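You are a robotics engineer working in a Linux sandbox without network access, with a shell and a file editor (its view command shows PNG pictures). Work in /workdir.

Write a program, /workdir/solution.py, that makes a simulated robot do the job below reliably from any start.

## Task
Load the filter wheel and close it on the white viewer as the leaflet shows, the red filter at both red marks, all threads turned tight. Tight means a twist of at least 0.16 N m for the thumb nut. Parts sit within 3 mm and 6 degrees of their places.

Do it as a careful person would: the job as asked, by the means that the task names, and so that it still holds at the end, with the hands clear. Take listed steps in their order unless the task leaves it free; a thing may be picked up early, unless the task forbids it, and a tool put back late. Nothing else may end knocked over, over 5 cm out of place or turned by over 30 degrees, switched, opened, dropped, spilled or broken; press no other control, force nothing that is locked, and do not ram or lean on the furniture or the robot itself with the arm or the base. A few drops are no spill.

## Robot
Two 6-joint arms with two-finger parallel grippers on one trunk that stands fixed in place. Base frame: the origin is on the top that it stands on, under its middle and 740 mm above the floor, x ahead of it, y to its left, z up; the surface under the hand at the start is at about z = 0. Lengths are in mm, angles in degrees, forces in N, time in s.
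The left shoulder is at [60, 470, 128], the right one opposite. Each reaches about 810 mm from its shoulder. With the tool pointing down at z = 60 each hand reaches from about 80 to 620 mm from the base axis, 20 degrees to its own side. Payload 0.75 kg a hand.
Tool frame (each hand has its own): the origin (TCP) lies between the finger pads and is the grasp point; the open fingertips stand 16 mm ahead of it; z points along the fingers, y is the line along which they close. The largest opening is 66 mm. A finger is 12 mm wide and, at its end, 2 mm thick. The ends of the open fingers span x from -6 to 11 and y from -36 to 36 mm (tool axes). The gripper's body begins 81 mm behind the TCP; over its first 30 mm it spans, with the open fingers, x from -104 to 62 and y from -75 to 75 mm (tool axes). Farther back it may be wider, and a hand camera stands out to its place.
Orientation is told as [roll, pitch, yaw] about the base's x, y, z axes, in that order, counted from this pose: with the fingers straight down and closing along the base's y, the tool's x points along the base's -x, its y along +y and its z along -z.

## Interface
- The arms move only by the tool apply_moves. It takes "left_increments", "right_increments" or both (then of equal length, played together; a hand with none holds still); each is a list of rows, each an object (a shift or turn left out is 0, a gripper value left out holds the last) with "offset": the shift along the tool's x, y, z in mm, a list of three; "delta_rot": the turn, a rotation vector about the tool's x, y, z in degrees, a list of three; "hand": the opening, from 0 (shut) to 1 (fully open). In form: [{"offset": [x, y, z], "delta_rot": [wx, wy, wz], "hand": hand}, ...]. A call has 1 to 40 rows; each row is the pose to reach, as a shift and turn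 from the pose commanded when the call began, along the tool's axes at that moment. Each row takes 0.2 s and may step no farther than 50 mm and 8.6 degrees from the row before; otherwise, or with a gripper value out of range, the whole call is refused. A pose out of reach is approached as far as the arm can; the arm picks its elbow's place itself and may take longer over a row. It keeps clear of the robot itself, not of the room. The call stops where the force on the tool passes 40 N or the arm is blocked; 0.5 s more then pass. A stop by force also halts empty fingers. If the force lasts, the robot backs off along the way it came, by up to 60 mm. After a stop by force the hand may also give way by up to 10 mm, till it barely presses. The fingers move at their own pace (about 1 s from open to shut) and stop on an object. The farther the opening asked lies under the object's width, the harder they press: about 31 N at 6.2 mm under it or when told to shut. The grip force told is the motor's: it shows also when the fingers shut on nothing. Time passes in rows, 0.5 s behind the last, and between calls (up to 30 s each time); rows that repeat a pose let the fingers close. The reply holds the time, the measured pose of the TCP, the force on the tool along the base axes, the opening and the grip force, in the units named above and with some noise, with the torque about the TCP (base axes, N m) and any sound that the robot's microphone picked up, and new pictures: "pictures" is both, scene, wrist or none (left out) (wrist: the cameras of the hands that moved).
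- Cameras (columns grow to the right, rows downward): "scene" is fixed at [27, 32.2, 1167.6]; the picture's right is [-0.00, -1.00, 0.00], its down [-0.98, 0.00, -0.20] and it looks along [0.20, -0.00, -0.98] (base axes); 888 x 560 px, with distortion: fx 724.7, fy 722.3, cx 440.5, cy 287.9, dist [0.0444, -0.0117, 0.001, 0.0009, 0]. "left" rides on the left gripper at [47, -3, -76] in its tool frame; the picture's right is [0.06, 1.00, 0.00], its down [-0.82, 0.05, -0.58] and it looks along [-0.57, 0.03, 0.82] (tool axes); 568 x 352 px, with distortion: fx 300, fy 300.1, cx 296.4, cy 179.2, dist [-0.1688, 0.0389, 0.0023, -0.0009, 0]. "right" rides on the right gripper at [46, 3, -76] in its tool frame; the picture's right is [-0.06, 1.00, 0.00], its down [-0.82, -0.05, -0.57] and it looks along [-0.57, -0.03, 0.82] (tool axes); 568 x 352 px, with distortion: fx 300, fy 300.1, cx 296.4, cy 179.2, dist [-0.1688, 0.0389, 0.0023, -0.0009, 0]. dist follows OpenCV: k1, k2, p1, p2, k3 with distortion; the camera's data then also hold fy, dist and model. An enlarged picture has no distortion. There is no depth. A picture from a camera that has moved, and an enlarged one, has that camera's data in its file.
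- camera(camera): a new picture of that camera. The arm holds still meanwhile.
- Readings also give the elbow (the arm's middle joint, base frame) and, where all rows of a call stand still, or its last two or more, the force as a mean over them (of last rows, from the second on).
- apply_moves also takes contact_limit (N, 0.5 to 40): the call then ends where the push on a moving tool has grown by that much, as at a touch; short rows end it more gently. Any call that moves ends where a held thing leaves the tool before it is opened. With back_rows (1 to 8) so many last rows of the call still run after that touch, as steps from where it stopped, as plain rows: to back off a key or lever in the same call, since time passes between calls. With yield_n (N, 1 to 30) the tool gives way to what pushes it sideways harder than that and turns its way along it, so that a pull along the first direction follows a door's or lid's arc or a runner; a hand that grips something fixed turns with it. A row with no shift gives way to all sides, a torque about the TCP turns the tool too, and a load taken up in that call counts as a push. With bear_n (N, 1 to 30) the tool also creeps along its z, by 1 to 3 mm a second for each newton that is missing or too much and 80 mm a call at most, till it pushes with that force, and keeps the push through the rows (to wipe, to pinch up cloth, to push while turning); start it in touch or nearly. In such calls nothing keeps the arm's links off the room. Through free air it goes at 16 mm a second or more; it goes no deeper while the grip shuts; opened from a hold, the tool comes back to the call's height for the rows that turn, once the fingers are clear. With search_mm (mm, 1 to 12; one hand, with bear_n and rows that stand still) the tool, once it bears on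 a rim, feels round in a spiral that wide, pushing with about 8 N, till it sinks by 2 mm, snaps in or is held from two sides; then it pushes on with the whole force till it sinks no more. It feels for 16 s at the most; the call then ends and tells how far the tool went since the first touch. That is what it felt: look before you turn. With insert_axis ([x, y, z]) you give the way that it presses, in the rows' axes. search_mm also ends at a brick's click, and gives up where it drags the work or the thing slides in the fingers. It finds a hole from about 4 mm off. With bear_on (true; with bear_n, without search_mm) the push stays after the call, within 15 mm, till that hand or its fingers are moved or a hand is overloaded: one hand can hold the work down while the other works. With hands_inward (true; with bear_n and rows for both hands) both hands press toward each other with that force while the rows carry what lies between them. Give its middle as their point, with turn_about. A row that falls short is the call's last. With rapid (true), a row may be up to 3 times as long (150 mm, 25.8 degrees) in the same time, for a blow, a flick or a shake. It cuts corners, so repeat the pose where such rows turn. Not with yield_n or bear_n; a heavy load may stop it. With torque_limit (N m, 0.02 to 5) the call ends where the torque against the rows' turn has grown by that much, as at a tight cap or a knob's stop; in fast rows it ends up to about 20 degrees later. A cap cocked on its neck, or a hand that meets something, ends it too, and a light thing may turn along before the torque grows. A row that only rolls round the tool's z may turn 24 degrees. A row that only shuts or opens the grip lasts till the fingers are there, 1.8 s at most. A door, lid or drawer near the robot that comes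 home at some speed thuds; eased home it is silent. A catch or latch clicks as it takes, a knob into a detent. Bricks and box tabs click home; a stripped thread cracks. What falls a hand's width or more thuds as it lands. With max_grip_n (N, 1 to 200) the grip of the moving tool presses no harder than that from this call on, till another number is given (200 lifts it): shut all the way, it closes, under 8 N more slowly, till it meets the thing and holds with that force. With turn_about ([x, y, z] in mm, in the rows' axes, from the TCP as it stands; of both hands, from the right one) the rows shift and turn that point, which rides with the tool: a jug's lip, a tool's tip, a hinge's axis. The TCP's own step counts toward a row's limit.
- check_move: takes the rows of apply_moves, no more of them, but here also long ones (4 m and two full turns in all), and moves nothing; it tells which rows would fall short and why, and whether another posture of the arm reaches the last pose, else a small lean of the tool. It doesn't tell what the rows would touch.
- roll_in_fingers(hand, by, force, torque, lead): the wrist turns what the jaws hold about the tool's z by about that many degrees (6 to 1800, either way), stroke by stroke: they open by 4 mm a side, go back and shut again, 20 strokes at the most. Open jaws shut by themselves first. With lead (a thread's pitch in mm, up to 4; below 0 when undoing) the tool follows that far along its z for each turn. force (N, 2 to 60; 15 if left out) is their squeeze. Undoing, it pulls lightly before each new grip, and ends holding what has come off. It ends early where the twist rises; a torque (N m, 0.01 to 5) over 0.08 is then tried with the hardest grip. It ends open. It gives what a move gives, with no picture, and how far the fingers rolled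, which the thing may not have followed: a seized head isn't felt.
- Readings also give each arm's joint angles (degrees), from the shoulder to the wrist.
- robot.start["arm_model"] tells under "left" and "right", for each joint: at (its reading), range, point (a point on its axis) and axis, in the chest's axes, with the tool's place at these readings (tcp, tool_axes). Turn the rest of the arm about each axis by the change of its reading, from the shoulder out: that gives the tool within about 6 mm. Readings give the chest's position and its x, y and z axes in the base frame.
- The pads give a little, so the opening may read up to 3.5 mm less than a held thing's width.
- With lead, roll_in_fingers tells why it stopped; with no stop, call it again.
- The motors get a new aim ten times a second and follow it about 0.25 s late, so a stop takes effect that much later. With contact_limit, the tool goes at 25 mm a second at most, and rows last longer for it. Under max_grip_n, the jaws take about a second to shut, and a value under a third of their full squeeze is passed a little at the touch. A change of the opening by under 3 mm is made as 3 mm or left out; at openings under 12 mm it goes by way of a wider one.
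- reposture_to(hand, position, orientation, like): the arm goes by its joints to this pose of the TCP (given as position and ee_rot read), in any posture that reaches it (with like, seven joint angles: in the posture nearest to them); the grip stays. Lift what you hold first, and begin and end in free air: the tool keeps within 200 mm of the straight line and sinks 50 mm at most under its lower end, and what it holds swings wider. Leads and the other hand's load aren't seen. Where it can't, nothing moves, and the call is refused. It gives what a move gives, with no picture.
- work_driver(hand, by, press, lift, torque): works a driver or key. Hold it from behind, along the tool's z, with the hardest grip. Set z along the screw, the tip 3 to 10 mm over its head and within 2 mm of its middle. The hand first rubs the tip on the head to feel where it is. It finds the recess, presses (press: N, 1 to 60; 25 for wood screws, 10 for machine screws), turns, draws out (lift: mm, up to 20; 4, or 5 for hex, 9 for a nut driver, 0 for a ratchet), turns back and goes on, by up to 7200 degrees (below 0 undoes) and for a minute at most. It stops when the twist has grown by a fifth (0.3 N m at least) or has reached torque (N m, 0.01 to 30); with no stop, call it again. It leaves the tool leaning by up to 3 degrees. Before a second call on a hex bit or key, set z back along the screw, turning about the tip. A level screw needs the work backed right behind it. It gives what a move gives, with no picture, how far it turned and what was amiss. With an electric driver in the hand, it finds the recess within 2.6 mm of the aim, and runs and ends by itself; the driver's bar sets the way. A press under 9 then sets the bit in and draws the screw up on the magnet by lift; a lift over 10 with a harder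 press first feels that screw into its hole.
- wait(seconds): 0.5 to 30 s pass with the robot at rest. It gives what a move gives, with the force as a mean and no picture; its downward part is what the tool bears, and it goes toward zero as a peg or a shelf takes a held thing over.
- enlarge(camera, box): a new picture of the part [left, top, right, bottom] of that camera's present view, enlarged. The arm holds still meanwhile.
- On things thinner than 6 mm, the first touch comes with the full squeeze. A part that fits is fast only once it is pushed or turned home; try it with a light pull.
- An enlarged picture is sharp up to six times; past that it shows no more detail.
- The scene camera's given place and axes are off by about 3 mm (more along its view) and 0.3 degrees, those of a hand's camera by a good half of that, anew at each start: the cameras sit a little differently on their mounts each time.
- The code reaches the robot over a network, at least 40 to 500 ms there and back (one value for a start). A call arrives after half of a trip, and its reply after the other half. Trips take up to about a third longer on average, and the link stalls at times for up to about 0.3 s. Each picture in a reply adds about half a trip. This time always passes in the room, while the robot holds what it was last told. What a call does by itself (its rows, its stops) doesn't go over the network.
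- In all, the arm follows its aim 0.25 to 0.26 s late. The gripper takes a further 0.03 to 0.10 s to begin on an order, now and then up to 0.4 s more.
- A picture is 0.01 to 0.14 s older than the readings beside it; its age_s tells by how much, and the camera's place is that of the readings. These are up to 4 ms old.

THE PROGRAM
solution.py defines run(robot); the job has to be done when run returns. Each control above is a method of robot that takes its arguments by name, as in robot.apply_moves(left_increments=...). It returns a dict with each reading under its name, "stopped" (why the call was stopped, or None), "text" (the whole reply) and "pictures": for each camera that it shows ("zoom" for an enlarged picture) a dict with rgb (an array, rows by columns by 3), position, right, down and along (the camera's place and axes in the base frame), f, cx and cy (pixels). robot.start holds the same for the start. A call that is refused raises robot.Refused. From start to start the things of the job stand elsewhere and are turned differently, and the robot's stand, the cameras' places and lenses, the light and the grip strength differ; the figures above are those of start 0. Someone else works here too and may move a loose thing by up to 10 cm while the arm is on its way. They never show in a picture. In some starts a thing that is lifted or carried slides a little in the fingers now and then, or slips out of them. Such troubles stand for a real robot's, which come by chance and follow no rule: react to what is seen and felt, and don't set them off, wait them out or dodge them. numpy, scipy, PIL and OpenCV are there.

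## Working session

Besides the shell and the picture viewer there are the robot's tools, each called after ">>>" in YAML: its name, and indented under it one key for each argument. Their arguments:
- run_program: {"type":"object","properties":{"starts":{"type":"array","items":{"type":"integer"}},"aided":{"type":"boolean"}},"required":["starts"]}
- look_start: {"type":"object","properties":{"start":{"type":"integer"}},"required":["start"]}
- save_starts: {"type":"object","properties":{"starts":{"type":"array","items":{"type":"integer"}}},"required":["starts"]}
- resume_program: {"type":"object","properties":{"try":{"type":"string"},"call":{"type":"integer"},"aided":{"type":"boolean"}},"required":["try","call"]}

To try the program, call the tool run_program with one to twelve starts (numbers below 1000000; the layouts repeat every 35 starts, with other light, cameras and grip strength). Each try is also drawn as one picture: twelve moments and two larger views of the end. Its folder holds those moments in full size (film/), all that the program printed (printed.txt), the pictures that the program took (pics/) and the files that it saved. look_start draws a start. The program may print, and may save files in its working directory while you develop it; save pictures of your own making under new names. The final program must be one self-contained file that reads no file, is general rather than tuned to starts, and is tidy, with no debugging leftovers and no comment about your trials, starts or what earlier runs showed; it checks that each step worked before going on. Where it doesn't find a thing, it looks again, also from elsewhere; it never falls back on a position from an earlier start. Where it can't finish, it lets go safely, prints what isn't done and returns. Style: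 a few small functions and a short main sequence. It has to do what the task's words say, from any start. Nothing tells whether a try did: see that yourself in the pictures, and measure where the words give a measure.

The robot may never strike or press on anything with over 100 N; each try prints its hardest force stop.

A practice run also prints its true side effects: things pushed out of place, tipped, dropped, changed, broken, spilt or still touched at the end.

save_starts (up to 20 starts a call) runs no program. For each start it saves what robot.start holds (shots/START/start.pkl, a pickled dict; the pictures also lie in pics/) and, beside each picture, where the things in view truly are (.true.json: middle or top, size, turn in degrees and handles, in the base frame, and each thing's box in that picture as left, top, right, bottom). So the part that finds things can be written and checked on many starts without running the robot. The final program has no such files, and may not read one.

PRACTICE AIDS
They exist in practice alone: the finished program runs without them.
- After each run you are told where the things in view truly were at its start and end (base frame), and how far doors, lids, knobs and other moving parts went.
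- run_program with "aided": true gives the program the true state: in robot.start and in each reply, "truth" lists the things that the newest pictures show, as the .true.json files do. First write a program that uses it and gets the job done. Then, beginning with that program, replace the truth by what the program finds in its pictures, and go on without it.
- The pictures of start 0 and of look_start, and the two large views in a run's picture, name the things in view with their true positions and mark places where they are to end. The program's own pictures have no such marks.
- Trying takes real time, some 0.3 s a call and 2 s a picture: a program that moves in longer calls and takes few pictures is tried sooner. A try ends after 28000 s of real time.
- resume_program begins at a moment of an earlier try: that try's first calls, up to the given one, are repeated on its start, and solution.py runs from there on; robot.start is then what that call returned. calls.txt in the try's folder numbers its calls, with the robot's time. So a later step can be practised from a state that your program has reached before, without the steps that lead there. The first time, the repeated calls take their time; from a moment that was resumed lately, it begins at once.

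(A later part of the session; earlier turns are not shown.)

```bash
cd /workdir && cat build.sh && wc -l src/*.py && cat src/h_job.py
```

```text
#!/bin/bash
cd /workdir
if [ "$1" = final ]; then cat src/[a-y]_*.py > solution.py; else cat src/[a-z]_*.py > solution.py; fi
python3 -m py_compile solution.py && wc -l solution.py
   64 src/a_geom.py
  109 src/b_shapes.py
   81 src/c_belief.py
  121 src/d_arm.py
  164 src/e_view.py
  112 src/f_world.py
  123 src/g_plan.py
  129 src/h_job.py
  344 src/i_steps.py
   86 src/z_debug.py
 1333 total


# -------------------------------------------------------------------- moving

TUCKED = np.array([0, -5, 95, 0, 85, 0])
# Hand poses to look round from: bearing from the shoulder toward the middle, distance, tilt, turn.
LOOKOUTS = [(-25, 240, -12, 0), (15, 240, -12, 0), (55, 240, -12, 0), (65, 240, -12, 50),
            (60, 360, 0, 0), (30, 360, 0, 0), (0, 360, 0, 0), (-45, 240, -12, 0)]


class Robot:
    """Moves and looks, keeping the world up to date."""

    def __init__(self, robot):
        self.robot, self.world = robot, World(robot.start)

    def call(self, control, **arguments):
        reply = getattr(self.robot, control)(**arguments)
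        for arm in self.world.arms:
            if arm.side + "_position" in reply:
                arm.read(reply)
        return reply

    def move(self, paths, pace=.7, pressing=False, **options):
        """Lead each arm through its list of joint readings."""
        plans = {arm: arm.rows(path, pace) for arm, path in paths.items()}
        count = max(map(len, plans.values()))
        for first in range(0, count, 40):
            increments = {}
            for arm, steps in plans.items():
                steps = [steps[min(i, len(steps) - 1)] for i in range(first, min(first + 40, count))]
                rows = twist(inv(arm.command(arm.q, arm.slack)) @ arm.command(*np.transpose(steps, (1, 0, 2))))
                increments[arm.side + "_increments"] = [
                    dict(offset=row[:3].tolist(), delta_rot=row[3:].tolist(), hand=arm.opening / 66) for row in rows]
            reply = self.call("apply_moves", **increments, **options)
            for arm, steps in plans.items():
                q, arm.slack = steps[min(first + 39, len(steps) - 1)]
                if pressing and not reply["stopped"]:
                    arm.slack = arm.slack + q - arm.q
            if reply["stopped"]:
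                raise Trouble("a move was stopped: " + reply["stopped"])

    def grip(self, arm, opening, force=200):
        arm.opening = opening
        self.call("apply_moves", **{arm.side + "_increments": [dict(hand=opening / 66)] * 2}, max_grip_n=force)

    def roll(self, arm, angle, **options):
        """Turn the tool about its own axis; two rows at the end let the readings come to rest."""
        angles = [*np.linspace(0, angle, int(abs(angle) / 20) + 2)[1:], angle, angle]
        rows = [dict(delta_rot=[0, 0, float(a)]) for a in angles]
        return self.call("apply_moves", **{arm.side + "_increments": rows}, **options)

    def route(self, arm, goal):
        """Joint readings that lead to a tool pose; the arm draws in on its way as far as is needed."""
        points = hand_points(arm.opening)[0]
        for thing in self.world.known():
            if thing.parent is arm:
                points = np.vstack([points, apply(thing.local(), circle(thing.shape.radius, 0, 0, spacing=20)[:, :3])])
        end, routes = arm.aim(goal), []
        for share in (0, .2, .4, .7, 1):
            path = [q + share * (TUCKED - q) * [0, 1, 1, 1, 1, 0] for q in (arm.q, end) if share] + [end]
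            along = np.concatenate([np.linspace(a, b, 25) for a, b in zip([arm.q] + path, path)])
            gaps = room(self.world, apply(arm.frame(q=along), points)).min(-1)
            routes.append((min(gaps.min(), gaps[0] - 3, gaps[-1] - 3, 15) - 2 * share, share, path))
        return max(routes)[2]

    def travel(self, arm, *goals):
        """Go round whatever is in the way to the first tool pose, and straight on to the others."""
        self.move({arm: self.route(arm, goals[0]) + [arm.aim(goal) for goal in goals[1:]]})

    def rise(self, arm, by=None, then=()):
        """Straight up, by default until the hand is clear of everything, and then on to other poses."""
        tool = arm.frame()
        goals = [raised(tool, (by or headroom(tool)) * share / 3) for share in (1, 2, 3)]
        self.move({arm: [arm.aim(goal) for goal in (*goals, *then)]})

    def settle(self, arm, goal, tolerance):
        """Bring the tool to its goal, in as many small moves as friction calls for. True if it gets there."""
        for _ in range(5):
            if (abs(twist(inv(goal) @ arm.frame())) < tolerance).all():
                return True
            self.move({arm: [arm.nudge(goal, np.eye(4))]})
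        return (abs(twist(inv(goal) @ arm.frame())) < 2 * np.array(tolerance)).all()

    def look(self, arm, within=300):
        """Take a picture with a hand's camera and fit what it shows. Tells what track() said of each thing."""
        view = self.world.hand_view(arm, self.call("camera", camera=arm.side)["pictures"][arm.side])
        self.world.belief.fade(arm.drift, 1, DRIFT / 4)
        return view, self.world.review(view, within)

    def scene_views(self):
        picture = self.call("camera", camera="scene")["pictures"]["scene"]
        whole = self.world.scene_view(picture)
        yield whole
        eye = inv(whole.camera(self.world.belief.x))
        for x, y in np.mgrid[140:441:300, -400:401:400].reshape(2, -1).T:
            corners = whole.project(apply(eye, [x, y, 0] + np.array([[a, b, 0] for a in (-230, 230) for b in (-280, 280)])))
            corners = (corners - whole.centre + [picture["cx"], picture["cy"]]).clip(0, picture["rgb"].shape[1::-1])
            if np.ptp(corners, axis=0).min() > 40:
                box = np.r_[corners.min(0), corners.max(0)].astype(int).tolist()
                yield self.world.scene_view(self.call("enlarge", camera="scene", box=box)["pictures"]["zoom"])

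    @staticmethod
    def lookout(arm, bearing, distance, tilt, turn):
        inward = -np.sign(arm.base[1])
        return pose(*arm.base[:2], rz=inward * bearing) @ pose(distance, 0, 300, rz=inward * turn) @ pose(ry=-tilt) @ DOWN

    def survey(self):
        """Look round with all cameras until every thing's place is known."""
        world = self.world
        for number, spot in enumerate(LOOKOUTS):
            if not world.lost():
                break
            self.move({arm: self.route(arm, self.lookout(arm, *spot)) for arm in world.arms})
            for view in self.scene_views() if number % 2 == 0 else ():
                world.review(view)
                world.search(view)
                if not world.lost():
                    return
            for arm in world.arms:
                world.search(self.look(arm, 2000)[0])
        if world.lost():
            raise Trouble("not found: " + ", ".join(thing.name for thing in world.lost()))

    def make_way(self, busy=None):
        """Swing the idle arms away from the middle."""
        for arm in self.world.arms:
            if arm is not busy and abs(arm.q[0]) > 30:
                self.travel(arm, self.lookout(arm, *LOOKOUTS[0]))
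```

```bash
cd /workdir && cat src/i_steps.py && cat src/z_debug.py
```

```text
# ---------------------------------------------------------- handling the parts

def confirm(robot, arm, thing):
    """Check that a thing is where it is believed to be; if it is not, seek it in the same picture."""
    root = thing.root()
    root.loosen((1, 1, 0, 0, 0, .5))
    view, seen = robot.look(arm)
    if seen[thing] or root is not thing and seen[root]:
        return True
    root.lose()
    robot.world.search(view)
    return False


def sight(robot, arm, thing, tool):
    """Look at a thing from a tool pose. False if it turns out to be elsewhere."""
    robot.make_way(arm)
    robot.travel(arm, tool)
    return confirm(robot, arm, thing)


def approach(robot, arm, thing, grip):
    """Bring the open fingers round a thing. False if that doesn't work out."""
    how = HANDLING[thing.name]
    arm.opening = how.width + (12 if thing.parent else 16)
    tool, above = thing.frame() @ grip, thing.shape.top - how.height + 14
    robot.travel(arm, hovering(tool), raised(tool, above))
    if (confirm(robot, arm, thing) and robot.settle(arm, raised(thing.frame() @ grip, above), (2, 2, 5, 2, 2, 2))
            and robot.settle(arm, thing.frame() @ grip, (1.5, 2, 1.5, 2, 2, 2)) and confirm(robot, arm, thing)):
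        return True
    robot.rise(arm)
    return False


def reach_for(robot, thing, best_way):
    """Bring a hand round a thing in the way that best_way(arms) tells. Tells that arm, or None if it failed."""
    way = best_way(robot.world.arms)
    if sight(robot, way.arm, thing, overlook(thing.frame() @ way.grip)):
        way = best_way([way.arm])
        if way.cost < 4 * TOO_COSTLY and approach(robot, way.arm, thing, way.grip):
            return way.arm
    return None


def clasp(robot, arm, thing, force=200):
    robot.grip(arm, 0, force)
    if abs(arm.width - HANDLING[thing.name].width + 1.5) > 4:
        raise Trouble(f"the fingers did not close on the {thing.name}")


def let_go(robot, arm, thing):
    """Stop pressing, and open the fingers as far as the room between the filters allows."""
    robot.move({arm: [arm.q]})
    robot.grip(arm, HANDLING[thing.name].width + 11)


def check_hold(robot, arm, thing):
    """Look how a thing sits in the fingers, and at whatever else is in view."""
    thing.loosen((.4, .4, .4, 1, 1, .5))
    seen = robot.look(arm)[1]
    if arm.width < HANDLING[thing.name].width - 6 or not seen[thing]:
        raise Trouble(f"the {thing.name} slipped in the fingers")
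    return seen


def pick_up(robot, arm, thing):
    clasp(robot, arm, thing)
    held = inv(arm.frame()) @ thing.frame()
    held[1, 3] -= (held @ [0, 0, HANDLING[thing.name].height, 1])[1]
    thing.put(arm, held, (1.5, 1.5, 1.5, 2, 2, 2))
    robot.rise(arm, 20)
    check_hold(robot, arm, thing)
    robot.rise(arm, max(CARRY - thing.frame()[2, 3], 10))


def fetch(robot, thing, parent, place):
    """Pick a thing up so that it can go to its place, setting it down on the way if one grip won't do."""
    world, how = robot.world, HANDLING[thing.name]

    def best_way(arms):
        return plan(world, thing, thing.frame(), frame_of(parent) @ place, how.most_tilt if parent else 45, arms)

    for _ in range(6):
        robot.survey()
        way = best_way(world.arms)
        if parent and way.cost > TOO_COSTLY:
            spot = waystation(world, thing, parent.frame() @ place)
            fetch(robot, thing, None, spot)
            set_down(robot, thing, None, spot)
            continue
        if parent and thing.shape is WHEEL:
            # The wheel will hide the viewer from the hand, so the hand looks at the viewer first.
            if not sight(robot, way.arm, parent, raised(parent.frame() @ place @ way.grip, how.entry + 15)):
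                continue
        arm = reach_for(robot, thing, best_way)
        if arm:
            return pick_up(robot, arm, thing)
    raise Trouble(f"the {thing.name} could not be picked up")


def frame_of(parent):
    return parent.frame() if parent else np.eye(4)


def misfit(thing, seat):
    """How far a thing is beside its seat, and how high the highest point of its underside is over it."""
    T = inv(seat) @ thing.frame()
    return radial(T[:3, 3]), T[2, 3] + thing.shape.radius * radial(T[2])


def carry(robot, thing, parent, place):
    """Carry a held thing to just over its place. Tells that place, turned to suit the arm."""
    world, arm, how = robot.world, thing.parent, HANDLING[thing.name]
    for _ in range(3):
        robot.survey()
        cost, turn = best_turn(world, thing, frame_of(parent) @ place)
        if cost > 4 * TOO_COSTLY:
            break
        tool = frame_of(parent) @ place @ turn @ inv(thing.local())
        if parent and thing.shape is not WHEEL and not sight(robot, arm, parent, overlook(tool)):
            continue
        tool = frame_of(parent) @ place @ turn @ inv(thing.local())
        entry = how.entry if parent else 0
        robot.travel(arm, raised(tool, max(headroom(tool), entry + 20)), raised(tool, entry + 8))
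        return place @ turn
    raise Trouble(f"the {thing.name} cannot be brought to its place")


def line_up(robot, arm, thing, entry):
    """Poise a held thing so that the shoulder alone takes it to entry(). Tells the joint readings there.

    One joint that moves by itself keeps its course, however friction makes it stick and slip.
    """
    shoulder = np.arange(6) == SHOULDER
    for attempt in range(16):
        if attempt % 4 == 0 or attempt == 1:
            check_hold(robot, arm, thing)
        q = arm.nearest(entry(), thing.local(), np.arange(6) != ELBOW)
        poised = np.where(shoulder, q, arm.q)
        best, miss, now = twist(inv(entry()) @ arm.frame(q=np.array([q, poised, arm.q])) @ thing.local())
        if not 3 < now[2] < 16 or radial(best[3:]) > 1.5:
            robot.move({arm: [arm.aim(entry() @ pose(z=8) @ inv(thing.local()))]})
        elif radial(miss) > .45 + .04 * attempt or abs(miss[5]) > 1.5:
            robot.move({arm: [np.where(shoulder, arm.q, q)]})
        else:
            break
    return poised


def lower(robot, arm, thing, seat, poised):
    """Lower a held thing into its seat, with little force if it catches. True if it is seen to be in."""
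    how = HANDLING[thing.name]

    def height(q=None):
        return (inv(seat()) @ arm.frame(q=q) @ thing.local())[2, 3]

    down = np.eye(6)[SHOULDER]
    down /= height(poised) - height(poised + down)
    robot.move({arm: [poised + min(height(poised) + 2, 11) * down]}, pressing=True)
    for goal in np.arange(height(poised) - 18, -10, -9):
        if height() < goal + 20:
            robot.move({arm: [arm.aim(seat() @ pose(z=goal) @ inv(thing.local()))]}, pressing=True)
    for push in (7, 10, 0):
        robot.world.belief.fade(arm.drift, 1, DRIFT)
        check_hold(robot, arm, thing)
        beside, over = misfit(thing, seat())
        if over < how.home or beside > 1.5 or not push:
            return over < how.home
        robot.move({arm: [arm.q + push * down]}, pressing=True)


def set_in(robot, thing, parent, place):
    """Carry a held thing to a place on its parent and lower it there. Tells that place as it was turned."""
    arm, entry = thing.parent, HANDLING[thing.name].entry if parent else 0
    place = carry(robot, thing, parent, place)
    for _ in range(5):
        poised = line_up(robot, arm, thing, lambda: frame_of(parent) @ place @ pose(z=entry))
        if lower(robot, arm, thing, lambda: frame_of(parent) @ place, poised):
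            return place
        robot.rise(arm, entry + 10 - (inv(frame_of(parent) @ place) @ thing.frame())[2, 3])
    raise Trouble(f"the {thing.name} does not go into its place")


def set_down(robot, thing, parent, place):
    """Set a held thing in its place and let it go. True if it is then seen to sit there."""
    arm = thing.parent
    place = set_in(robot, thing, parent, place)
    let_go(robot, arm, thing)
    thing.put(parent, place, (1, 1, 1, 50 / thing.shape.radius, 50 / thing.shape.radius, 2))
    robot.rise(arm, then=[overlook(arm.frame())])
    if not robot.look(arm)[1][thing]:
        thing.lose()
        return False
    beside, over = misfit(thing, frame_of(parent) @ place)
    if parent and (beside > 2 or over > 3):
        return False
    turned = pose(rz=heading(inv(place) @ thing.local()))
    thing.put(parent, place @ turned if parent else pose(*thing.frame()[:2, 3], rz=heading(thing.frame())), (.3, .3, .3, .3, .3, .5))
    return True


def recover(robot, thing, seat):
    """Free the hands after trouble: set the thing down if it is still held, or else give up its place as unknown."""
    try:
        if thing.held() and thing.parent.width > HANDLING[thing.name].width - 6:
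            robot.rise(thing.parent)
            set_down(robot, thing, None, waystation(robot.world, thing, seat))
    except Trouble:
        pass
    for arm in robot.world.arms:
        if arm.opening == 0:
            robot.grip(arm, min(arm.width + 11, 66))
            thing.lose()
        if arm.frame()[2, 3] < CARRY:
            robot.rise(arm)


def turn_to_mark(robot, disc, viewer, period):
    """Turn the wheel, or the cover on it, until it is square with the viewer's red mark."""
    def best_way(arms):
        return plan(robot.world, disc, disc.frame(), disc.frame(), 0, arms)

    for _ in range(5):
        robot.survey()
        error = wrap(heading(inv(viewer.frame()) @ disc.frame()), period)
        if abs(error) < 1:
            return
        arm = reach_for(robot, disc, best_way)
        if arm:
            clasp(robot, arm, disc)
            for _ in range(3):
                disc.loosen((0, 0, 0, 0, 0, 2))
                robot.look(arm)
                error = wrap(heading(inv(viewer.frame()) @ disc.frame()), period)
                if abs(error) < .4:
                    break
                before = arm.q[5]
                robot.roll(arm, error)
                disc.place = disc.place @ pose(rz=before - arm.q[5])
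            let_go(robot, arm, disc)
            robot.rise(arm, then=[overlook(arm.frame())])
            disc.loosen((0, 0, 0, 0, 0, 2))
            robot.look(arm)
    raise Trouble(f"the {disc.name} could not be turned to the red mark")


# ------------------------------------------------------------------- the nut

STROKE = 150         # the wrist rolls between this angle and its opposite
LEAD = 1.25
NUT_START, NUT_HOME = 85.3, 77.5


def regrip(robot, arm, nut):
    """Take a new hold on the nut with the wrist turned back."""
    let_go(robot, arm, nut)
    robot.roll(arm, -STROKE - arm.q[5])
    nut.loosen((0, 0, .5, 0, 0, 0))
    if not robot.look(arm)[1][nut]:
        raise Trouble("the nut is not on the post")
    upright = nut.parent.frame() @ pose(z=nut.local()[2, 3])
    grip = grip_pose(HANDLING["nut"].height + 1, heading(inv(upright) @ arm.frame() @ DOWN), 0)
    robot.settle(arm, upright @ grip, (1, 1.5, 2, 1.5, 1.5, 5))
    clasp(robot, arm, nut, 16)


def run_down(robot, arm, nut):
    """Turn the nut stroke by stroke, with a light grip, until it bears on the cover."""
    for _ in range(14):
        before = arm.q[5]
        stopped = robot.roll(arm, STROKE - before, torque_limit=.1, max_grip_n=16)["stopped"]
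        nut.place = nut.place @ pose(z=(before - arm.q[5]) * LEAD / 360)
        if stopped and nut.local()[2, 3] < NUT_HOME + 1.5 or nut.local()[2, 3] < NUT_HOME - 2:
            return
        regrip(robot, arm, nut)
    raise Trouble("the nut does not run down the thread")


def tighten(robot, arm, nut):
    """Turn the nut on in small steps, with the full grip, until it resists with a safe margin over the twist asked."""
    for _ in range(4):
        if arm.q[5] > STROKE - 40:
            regrip(robot, arm, nut)
        twists = [0]
        for _ in range(14):
            twists.append(robot.roll(arm, 2.5, max_grip_n=200)[arm.side + "_torque"][2])
            if min(twists[-2:]) > .28:
                return
        if np.median(twists[-5:]) > .24:
            return
    raise Trouble("the nut does not get tight")


def screw_on(robot, nut, viewer):
    fetch(robot, nut, viewer, pose(z=NUT_START))
    arm = nut.parent
    set_in(robot, nut, viewer, pose(z=NUT_START))
    robot.roll(arm, -STROKE - arm.q[5])
    nut.put(viewer, pose(z=NUT_START), (.3, .3, .5, .5, .5, .01))
    run_down(robot, arm, nut)
    tighten(robot, arm, nut)
    let_go(robot, arm, nut)
    robot.rise(arm, then=[overlook(arm.frame())])
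    nut.loosen((0, 0, 1, 0, 0, 0))
    return robot.look(arm)[1][nut] and nut.local()[2, 3] < NUT_HOME + 1.5


# ------------------------------------------------------------------- the job

POCKETS = dict(blue=120, yellow=60, red=0, purple=300, green=240, orange=180)


def install(robot, thing, parent, place):
    """Bring a thing to its place, and start over if something goes wrong."""
    for _ in range(6):
        try:
            if thing.shape is NUT:
                done = screw_on(robot, thing, parent)
            else:
                fetch(robot, thing, parent, place)
                done = set_down(robot, thing, parent, place)
            if done:
                return
        except Trouble:
            recover(robot, thing, parent.frame() @ place)
    raise Trouble(f"the {thing.name} could not be put in its place")


def run(robot):
    robot = Robot(robot)
    things = robot.world.things
    viewer, wheel, cover = things["viewer"], things["wheel"], things["cover"]
    try:
        install(robot, wheel, viewer, pose(z=42))
        for colour, angle in POCKETS.items():
            install(robot, things[colour], wheel, pose(z=3, rz=angle) @ pose(52))
        turn_to_mark(robot, wheel, viewer, 360)
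        install(robot, cover, wheel, pose(z=18))
        install(robot, things["nut"], viewer, pose(z=NUT_START))
    except Trouble as trouble:
        print("Not finished:", trouble)
    robot.make_way()


# ---- development only
import pickle, time, traceback, os
np.set_printoptions(precision=1, suppress=True, linewidth=200)
_log = open('log.txt', 'w'); _S = dict(t=0, n=0, calls=0, depth=0, w=None)
def L(*a): print(f"{_S['t']:.0f} c{_S['calls']}", ' ' * _S['depth'], *a, file=_log, flush=True)
def _state(w):
    return dict(x=w.belief.x.copy(), P=w.belief.P.copy(), arms=[(a.q, a.width, a.slack, a.opening) for a in w.arms],
                things={n: (None if t.parent is None else getattr(t.parent, 'side', None) or t.parent.name, t.place, {k: v for k, v in vars(t).items() if isinstance(v, (bool, int, float))}) for n, t in w.things.items()})
_call = Robot.call
_moves = []
def call(self, control, **kw):
    _S['w'] = self.world
    r = _call(self, control, **kw); _S['t'] = r.get('time_s', _S['t']); _S['calls'] += 1; _S['r'] = r
    if r.get('truth'): L('TRUTH', ' | '.join(f"{t['name'][:9]} {t['centre']} y{t['yaw']} t{t.get('tilt')}" for t in r['truth'] if np.hypot(*(np.array(t['centre'][:2]) - self.world.things['viewer'].frame()[:2, 3])) < 100))
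    if r.get('stopped'): L('STOPPED', r['stopped'])
    for line in r['text'].split('\n'):
        if control == 'roll_in_fingers' or not any(line.startswith(k) for k in ('time_s', 'left_', 'right_', 'chest', 'left joints', 'right joints', 'picture', 'truth')) and line.strip() and control not in ('camera', 'enlarge'): L('TEXT', line[:260])
    return r
Robot.call = call
_move = Robot.move
def move(self, paths, *a, **kw):
    before = {arm: (arm.q, arm.slack) for arm in paths}
    r = _move(self, paths, *a, **kw)
    for arm, p in paths.items():
        _moves.append((arm.side, *before[arm], p[-1], arm.q, len(p), kw.get('pressing', False), _S['t']))
        if VERBOSE: L('mv', arm.side[0], np.round(p[-1] - before[arm][0], 2).tolist(), 'miss', np.round(arm.q - p[-1], 2).tolist(), 'F', _S['r'][arm.side + '_ft_force'])
    return r
Robot.move = move
_View = View.__init__
def vinit(self, picture, camera, arm=None):
    _View(self, picture, camera, arm); _S['n'] += 1; self.n = _S['n']
    p = dict(picture); p['rgb'] = cv2.imencode('.png', p['rgb'], [cv2.IMWRITE_PNG_COMPRESSION, 1])[1]
    pickle.dump((p, arm and arm.side, _state(_S['w'])), open(f'v{self.n:03d}.pkl', 'wb'))
View.__init__ = vinit
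_match = World.match
def match(self, view, thing, roughly=None):
    r = _match(self, view, thing, roughly)
    if r and roughly is None:
        T = inv(view.camera(self.belief.x)) @ thing.frame(); d = twist(inv(T) @ r.pose)
        near = norm(T[:3, 3]) < 260
        _S.setdefault('m', []).append(f"{thing.name[:3]} {r.share:.2f}/{r.surprise:.0f}" + (f" {d}" if near and (thing.held() or thing.shape.radius > 50 or thing.parent is None) else ''))
    return r
World.match = match
_review = World.review
def review(self, view, *a):
    _S['m'] = []; r = _review(self, view, *a); L(f'v{view.n}', ' | '.join(_S['m'])); return r
World.review = review
_seek = World.seek
def seek(self, view, thing):
    _seek(self, view, thing)
    if not thing.lost: L(f'v{view.n} found', thing.name, thing.frame()[:3, 3], round(float(heading(thing.frame()))))
World.seek = seek
_settle = Robot.settle
def settle(self, arm, goal, *a, **kw):
    c = _S['calls']; r = _settle(self, arm, goal, *a, **kw); L('settle', _S['calls'] - c, twist(inv(goal) @ arm.frame())); return r
Robot.settle = settle
_roll = Robot.roll
def roll_(self, arm, angle, **kw):
    f = arm.q[5]; r = _roll(self, arm, angle, **kw); L('roll', round(float(angle), 1), 'got', round(float(arm.q[5] - f), 1), 'Mz', r[arm.side + '_torque'][2], 'w', arm.width, r[arm.side + '_grip_force'], 'nutz', round(float(_S['w'].things['nut'].local()[2, 3]), 1)); return r
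Robot.roll = roll_
_misfit = misfit
def misfit(thing, seat):
    r = _misfit(thing, seat); L('misfit', thing.name, np.array(r), twist(inv(seat) @ thing.frame())); return r
def _wrap(name):
    f = globals()[name]
    def g(*a, **kw):
        L('>', name, *[getattr(x, 'name', None) or x.side for x in a if isinstance(x, (Thing, Arm))]); _S['depth'] += 1
        try: r = f(*a, **kw)
        except Trouble as e: L('TROUBLE', e); raise
        finally: _S['depth'] -= 1
        if name == 'clasp': L('width', a[1].width, 'q', a[1].q)
        if name == 'line_up': L('<', twist(inv(a[3]()) @ a[1].frame(q=r) @ a[2].local()), 'gap', round(float((inv(a[3]()) @ a[2].frame())[2, 3]), 1))
        elif isinstance(r, (bool, float, np.floating, np.bool_)): L('<', name, r)
        if name in ('install', 'turn_to_mark'): T = _S['w'].things; L('wheelyaw', round(float(heading(inv(T['viewer'].frame()) @ T['wheel'].frame())), 1))
        return r
    globals()[name] = g
for _n in 'install sight line_up approach clasp pick_up lower let_go carry set_down screw_on tighten turn_to_mark recover waystation'.split():
    if _n in globals(): _wrap(_n)
_run = run
def run(robot):
    try: _run(robot)
    except Exception: L(traceback.format_exc()); print(traceback.format_exc()[-300:])
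    pickle.dump((_moves, {k: v for k, v in robot.start.items() if k != 'pictures'}, _state(_S['w'])), open('end.pkl', 'wb'))
VERBOSE = True
```

```bash
cd /workdir && cat src/a_geom.py src/b_shapes.py src/c_belief.py src/d_arm.py
```

```text
"""Load the filter wheel on the white viewer and close it, as the leaflet shows.

Models of the parts are fitted to the edges in the pictures. A Kalman filter
keeps the parts' poses together with the errors of the arms and cameras, and
the arms are steered by it. Lengths are in mm, angles in degrees.
"""
from dataclasses import dataclass, replace
from typing import Callable

import cv2
import numpy as np
from numpy.linalg import inv, norm
from scipy.ndimage import gaussian_filter1d
from scipy.spatial.transform import Rotation


class Trouble(Exception):
    """A step did not work."""


# ------------------------------------------------------------- rigid motions

def motion(d):
    """4 x 4 poses from shifts and rotation vectors, given as (..., 6)."""
    d = np.array(d, float)
    T = np.zeros(d.shape[:-1] + (4, 4))
    turns = Rotation.from_rotvec(d[..., 3:].reshape(-1, 3), degrees=True)
    T[..., :3, :3] = turns.as_matrix().reshape(d.shape[:-1] + (3, 3))
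    T[..., :3, 3] = d[..., :3]
    T[..., 3, 3] = 1
    return T


def pose(x=0, y=0, z=0, rx=0, ry=0, rz=0):
    return motion(np.stack(np.broadcast_arrays(x, y, z, rx, ry, rz), -1))


def twist(T):
    """The inverse of motion()."""
    turns = Rotation.from_matrix(T[..., :3, :3].reshape(-1, 3, 3)).as_rotvec(degrees=True)
    return np.concatenate([T[..., :3, 3], turns.reshape(T.shape[:-2] + (3,))], -1)


def rotate(T, X):
    return X @ np.swapaxes(T[..., :3, :3], -1, -2)


def apply(T, X):
    return rotate(T, X) + T[..., None, :3, 3]


def radial(X):
    return np.hypot(X[..., 0], X[..., 1])


def heading(T):
    return np.degrees(np.arctan2(T[..., 1, 0], T[..., 0, 0]))


def wrap(angle, period=360):
    return (angle + period / 2) % period - period / 2


DOWN = pose(ry=180)


# ----------------------------------------------------------------- the parts
# An edge sample is: point, tangent, contrast (1: brighter outside, -1: darker
# outside, 0: either) and the side from which it shows (NEAR, FAR or 0: any).

NEAR, FAR = 1, -1
SIX = pose(rz=np.arange(6) * 60)[:, :2, 0]
HUES = dict(red=0, orange=25, yellow=51, green=130, blue=222, purple=277)


def circle(r, z, sign, side=0, at=(0, 0), spacing=1.5):
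    a = np.linspace(0, 2 * np.pi, int(2 * np.pi * r / spacing), endpoint=False)
    c, s = np.cos(a), np.sin(a)
    return np.stack(np.broadcast_arrays(at[0] + r * c, at[1] + r * s, z, -s, c, 0, sign, side), 1)


def polygon(corners, z, sign, side=0, spacing=1.5):
    P = np.c_[corners, np.broadcast_to(z, len(corners))]
    return np.array([[*a + (b - a) * t, *(b - a) / norm(b - a), sign, side]
                     for a, b in zip(P, np.roll(P, -1, 0)) for t in np.arange(.12, .9, spacing / norm(b - a))])


def square(half, z, sign, side):
    return polygon(half * np.array([[1, 1], [-1, 1], [-1, -1], [1, -1]]), z, sign, side)


def hexagon(across, z, sign, side=0):
    return polygon(SIX * across / 3 ** .5, z, sign, side)


def holes(r, z, sign, side=0):
    return np.vstack([circle(r, z, sign, side, 52 * c) for c in SIX])


def sixfold(X):
    """Distance from the nearest hole's axis, and across the hub's flats from its middle."""
    a, r = wrap(np.arctan2(X[..., 1], X[..., 0]), np.pi / 3), radial(X)
    return np.hypot(r * np.cos(a) - 52, r * np.sin(a)), r * np.cos(abs(a) - np.pi / 6)


def viewer_solid(X):
    box = abs(X[..., :2]).max(-1) < np.minimum(87.5, 125 - X[..., 2])
    post = radial(X) < np.select([X[..., 2] < 42, X[..., 2] < 75], [16, 6], 3)
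    return box & (X[..., 2] < 40) | post


def wheel_solid(X):
    (hole, hub), z = sixfold(X), X[..., 2]
    return (z < 9) & (radial(X) < 78) & (hole > np.where(z < 3, 17, 20.3)) | (hub < np.minimum(14, 42.5 - z))


def cover_solid(X):
    hole, hub = sixfold(X)
    return (radial(X) < np.where(X[..., 2] < 3, 78, 21.5)) & (hole > 17) & (hub > 14.4)


def filter_solid(X):
    return (radial(X) < 19.6) & ((radial(X) > 17.8) | (X[..., 2] < 5))


def nut_solid(X):
    return radial(X) < np.where(X[..., 2] < 3, 19, np.minimum(14.8, 31 - X[..., 2]))


def leaflet_solid(X):
    return (abs(X[..., 1]) < 210) & (X[..., 0] > .585 * X[..., 2] + 2)


@dataclass
class Shape:
    key: np.ndarray      # edges that are found without knowing how the part is turned
    more: np.ndarray     # its other edges
    solid: Callable
    blocks: tuple        # what a hand keeps clear of: half side, radius round it, top
    radius: float
    period: float = 0    # turn after which it looks the same; 0 if the turn needn't be sought
    faint: float = .1    # least contrast of an edge
    pivot: float = 0     # x of the key's middle
    hue: float = None
    dark: bool = False

    @property
    def top(self):
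        return self.blocks[-1][2]


VIEWER = Shape(
    np.vstack([circle(19, 40.9, 1, at=(52, 0)), circle(16.6, 40.9, -1, at=(52, 0))]),
    np.vstack([square(87.4, 38.6, -1, FAR), square(88, 1.5, 0, NEAR), circle(16, 42.6, 0, FAR),
               circle(16, 40.5, 1, NEAR), polygon([[79.2, 0], [86.2, -5.2], [86.2, 5.2]], 40.9, 1)]),
    viewer_solid, ((88, 0, 41), (0, 6, 88)), 124, period=360, faint=.03, pivot=52)
WHEEL = Shape(
    np.vstack([circle(78, 9, 1, FAR), circle(78, 0, 1, NEAR)]),
    np.vstack([holes(17, 0, -1, FAR), holes(17, 3, -1, NEAR), hexagon(25, 30, -1, FAR), circle(6.2, 30, 1)]),
    wheel_solid, ((0, 78, 9), (0, 16.2, 30)), 78, period=60, faint=.05, dark=True)
COVER = Shape(
    np.vstack([circle(78, 3, 0, FAR), circle(78, 0, 0, NEAR), circle(22, 3, 1, NEAR)]),
    np.vstack([holes(17, 0, 0, FAR), holes(17, 3, 0, NEAR), hexagon(28.7, 16, 0), circle(21.5, 15.6, 0, FAR)]),
    cover_solid, ((0, 78, 3), (0, 22, 16)), 78, period=60, faint=.015)
NUT = Shape(
    np.vstack([circle(19, 0, 1, NEAR), circle(14.7, 17, 1, FAR)]),
    np.vstack([circle(19, 3, 1, FAR), circle(4.3, 18, 1)]),
    nut_solid, ((0, 19, 3), (0, 15, 18)), 19, faint=.08, dark=True)
LEAFLET = Shape(
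    polygon([[3, 211], [3, -211], [155, -211], [155, 211]], [5, 5, 265, 265], -1, spacing=10),
    np.empty((0, 8)), leaflet_solid, ((0, -999, 265),), 300, faint=.03)
FILTERS = {colour: Shape(np.vstack([circle(20, 14.5, 0, FAR), circle(20, .5, 0, NEAR)]), circle(17.5, 15, 0, NEAR),
                         filter_solid, ((0, 20, 15),), 20, faint=.06, hue=hue) for colour, hue in HUES.items()}


# ------------------------------------------------------------ what is known

class Belief:
    """Kalman filter whose state is made of blocks of six errors each."""

    def __init__(self):
        self.x, self.P = np.zeros(0), np.zeros((0, 0))

    def block(self, sigma):
        self.x, self.P = np.pad(self.x, (0, 6)), np.pad(self.P, (0, 6))
        block = slice(len(self.x) - 6, len(self.x))
        self.fade(block, 0, sigma)
        return block

    def fade(self, block, keep, sigma):
        """Keep a share of a block's errors and add fresh uncertainty."""
        self.x[block] *= keep
        self.P[block] *= keep
        self.P[:, block] *= keep
        self.P[block, block] += np.diag(np.square(sigma))

    def predict(self, frame):
        """The pose that frame(state) gives, its Jacobian and its covariance."""
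        T = frame(self.x + np.eye(len(self.x) + 1, len(self.x), -1) * 1e-3)
        J = twist(inv(T[0]) @ T[1:]).T * 1e3
        return T[0], J, J @ self.P @ J.T + 1e-6 * np.eye(6)

    def update(self, frame, fitted, weight):
        """Take in a pose that was fitted to edges with the given information matrix."""
        T, J, C = self.predict(frame)
        loose = C + FIT_NOISE
        goal = T @ motion(C @ inv(loose) @ twist(inv(T) @ fitted))
        for _ in range(3):
            self.x = self.x + self.P @ J.T @ inv(C) @ twist(inv(frame(self.x)) @ goal)
        P = self.P - self.P @ J.T @ weight @ inv(np.eye(6) + loose @ weight) @ J @ self.P
        self.P = (P + P.T) / 2


FIT_NOISE = np.diag(np.square([.15, .15, .25, .25, .25, .15]))
ANYWHERE = (40, 40, .3, .1, .1, 10)


class Thing:
    """A part: on the table, in a hand or on another part."""

    def __init__(self, belief, name, shape):
        self.belief, self.name, self.shape = belief, name, shape
        self.edges = np.vstack([shape.key, shape.more])
        self.errors = belief.block(ANYWHERE)
        self.parent, self.place, self.lost = None, np.eye(4), True

    def put(self, parent, place, sigma):
        self.parent, self.place, self.lost = parent, place, False
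        self.belief.fade(self.errors, 0, sigma)

    def loosen(self, sigma):
        self.belief.fade(self.errors, 1, sigma)

    def lose(self):
        self.parent, self.place, self.lost = None, pose(rz=heading(self.frame())), True

    def local(self, x=None):
        return self.place @ motion((self.belief.x if x is None else x)[..., self.errors])

    def frame(self, x=None):
        return self.parent.frame(x) @ self.local(x) if self.parent else self.local(x)

    def held(self):
        return isinstance(self.parent, Arm)

    def root(self):
        """The lowest part of the stack that this one is in."""
        return self.parent.root() if isinstance(self.parent, Thing) else self

    def jolt(self):
        """How far it may shift unnoticed, as it lies or is held."""
        if self.held() or self.parent and self.shape.hue is not None:
            return 2, 2, 3, 7, 7, 3
        return (0, 0, 0, 0, 0, 6) if self.parent else (4, 4, 0, 0, 0, 3)


# ------------------------------------------------------------------ the arms

MOUNTS = dict(left=motion([46.56, -2.64, -76.56, -28.09, -26.47, 83.64]),
              right=motion([46.36, 2.73, -76.72, -26.87, -28.53, 90.23]))
LOWEST = dict(left=[-74, -85, 20, -150, -95, -168], right=[-60, -85, 20, -150, -95, -168])
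HIGHEST = dict(left=[60, 76, 158, 150, 120, 168], right=[74, 76, 158, 150, 120, 168])
SHOULDER, ELBOW = 1, 2
FRICTION = np.array([.1, .6, .42, .1, .2, .12])     # how far a joint trails its command
LEAST_STEP = np.array([.04, .3, .9, .1, .1, .3])
SAG = np.array([0, -.75, -.6, 0, 0, 0])
DRIFT = np.array([.8, .8, .8, .2, .2, .2])          # what the joints' errors don't explain


class Arm:
    def __init__(self, belief, start, side):
        self.belief, self.side = belief, side
        model = start["arm_model"][side]
        points = np.array(model["point"] + [model["tcp"]])
        self.base = points[1] + start["chest position"]
        self.links = norm(points[3::2] - points[1:-1:2], axis=1)
        self.offsets = belief.block([1.5] * 6)
        self.flex = belief.block([.01, .7, .7, .5, .5, .01])
        self.drift = belief.block(DRIFT)
        self.mount = belief.block([1.2, 1.2, 1.2, .2, .2, .2])
        self.slack, self.opening, self.q = np.zeros(6), 66, None
        self.read(start)

    def read(self, reply):
        T = pose(*reply[self.side + "_position"])
        T[:3, :3] = Rotation.from_euler("xyz", reply[self.side + "_ee_rot"], degrees=True).as_matrix()
        q = self.joints(T @ DOWN)
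        if self.q is not None:
            keep = np.exp(-norm((q - self.q) / [150, 100, 100, 150, 150, 400]))
            self.belief.fade(self.drift, keep, DRIFT * np.sqrt(1 - keep ** 2))
        self.q, self.width = q, reply[self.side + "_gripper_width"]

    def forward(self, q):
        a, b, c, d, e, f = np.moveaxis(q, -1, 0)
        upper, fore, hand = self.links
        return (pose(*self.base, rz=a) @ pose(ry=b) @ pose(z=upper, ry=c) @ pose(z=fore, rz=d)
                @ pose(ry=e) @ pose(z=hand, rz=f))

    def joints(self, T):
        """Inverse of forward(); where T is out of reach the elbow comes out straight."""
        upper, fore, hand = self.links
        wrist = T[..., :3, 3] - hand * T[..., :3, 2] - self.base
        c = np.arccos(np.clip(((wrist ** 2).sum(-1) - upper ** 2 - fore ** 2) / (2 * upper * fore), -1, 1))
        b = np.arctan2(radial(wrist), wrist[..., 2]) - np.arctan2(fore * np.sin(c), upper + fore * np.cos(c))
        a, b, c = np.degrees([np.arctan2(wrist[..., 1], wrist[..., 0]), b, c])
        R = pose(ry=-b - c) @ pose(rz=-a) @ T
        d, e, f = np.degrees([np.arctan2(R[..., 1, 2], R[..., 0, 2]), np.arccos(R[..., 2, 2].clip(-1, 1)),
                              np.arctan2(R[..., 2, 1], -R[..., 2, 0])])
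        return np.stack([a, b, c, d, e, f], -1)

    @staticmethod
    def load(q):
        """Gravity's torque on each joint, as a share of about its largest."""
        _, b, c, d, e, _ = np.moveaxis(np.radians(q), -1, 0)
        fore = np.sin(b + c)
        pitch = fore * np.cos(e) * np.cos(d) + np.cos(b + c) * np.sin(e)
        return np.stack([0 * b, .6 * (np.sin(b) + fore), fore, -fore * np.sin(e) * np.sin(d), pitch, 0 * b], -1)

    def frame(self, x=None, q=None):
        """Where the tool truly is at the joint readings q."""
        x, q = self.belief.x if x is None else x, self.q if q is None else q
        return self.forward(q + x[..., self.offsets] + x[..., self.flex] * self.load(q)) @ motion(x[..., self.drift])

    def camera(self, x):
        return self.frame(x) @ MOUNTS[self.side] @ motion(x[..., self.mount])

    def aim(self, tool):
        """The joint readings at which the tool truly is at this pose."""
        q = self.joints(tool)
        for _ in range(3):
            q = self.joints(tool @ inv(self.frame(q=q)) @ self.forward(q))
        return q

    def nudge(self, goal, point):
        """Like aim() for a point that rides on the tool, but joints that would hardly move stay still.

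        Friction spoils small moves of the big joints, so the wrist makes up for them.
        """
        q, free = self.aim(goal @ inv(point)), np.ones(6, bool)
        for joint in (ELBOW, SHOULDER, 0, 5, 3, 4):
            if abs(q - self.q)[joint] < LEAST_STEP[joint]:
                free[joint] = False
                q = self.nearest(goal, point, free)
        return q

    def nearest(self, goal, point, free):
        """The joint readings that bring the point nearest to its goal when only the free joints move."""
        q, weights = self.q, [1, 1, .5, .4, .4, .4]
        for _ in range(3):
            T = self.frame(q=q + np.eye(7, 6, -1) * .01) @ point
            effect = (twist(inv(T[0]) @ T[1:]) * weights).T * 100
            q = q + np.linalg.pinv(effect * free) @ (twist(inv(T[0]) @ goal) * weights) * free
        return q

    def rows(self, path, pace):
        """Joint readings and commands, row by row, that lead through the joint readings in path."""
        q, slack, steps = self.q, self.slack, []
        for goal in path:
            slack = np.where(abs(goal - q) > .01, np.sign(goal - q) * FRICTION, slack.clip(-FRICTION, FRICTION))
            T = self.forward(q + np.outer(np.linspace(0, 1, 21), goal - q))
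            d = twist(inv(T[:-1]) @ T[1:]) * 20
            count = int(max(norm(d[:, :3], axis=1).max() / 48, norm(d[:, 3:], axis=1).max() / 8.2) / pace + 1.5)
            ramp = np.minimum(np.minimum(np.arange(1, count + 1), np.arange(count, 0, -1)), 2.5).cumsum()
            steps += [(q + (goal - q) * share, slack) for share in ramp / ramp[-1]]
            q = goal
        return steps

    def command(self, q, slack):
        return self.forward(q + slack + SAG * self.load(q))

    def fingers(self, width):
        """Corners of the two fingers in the tool frame."""
        one = np.array([[x * (6 + .25 * s) + 1, width / 2 + y * (2 + .42 * s), 16 - s]
                        for s in (0, 70) for x in (-1, 1) for y in (0, 1)])
        return one, one * [1, -1, 1]
```

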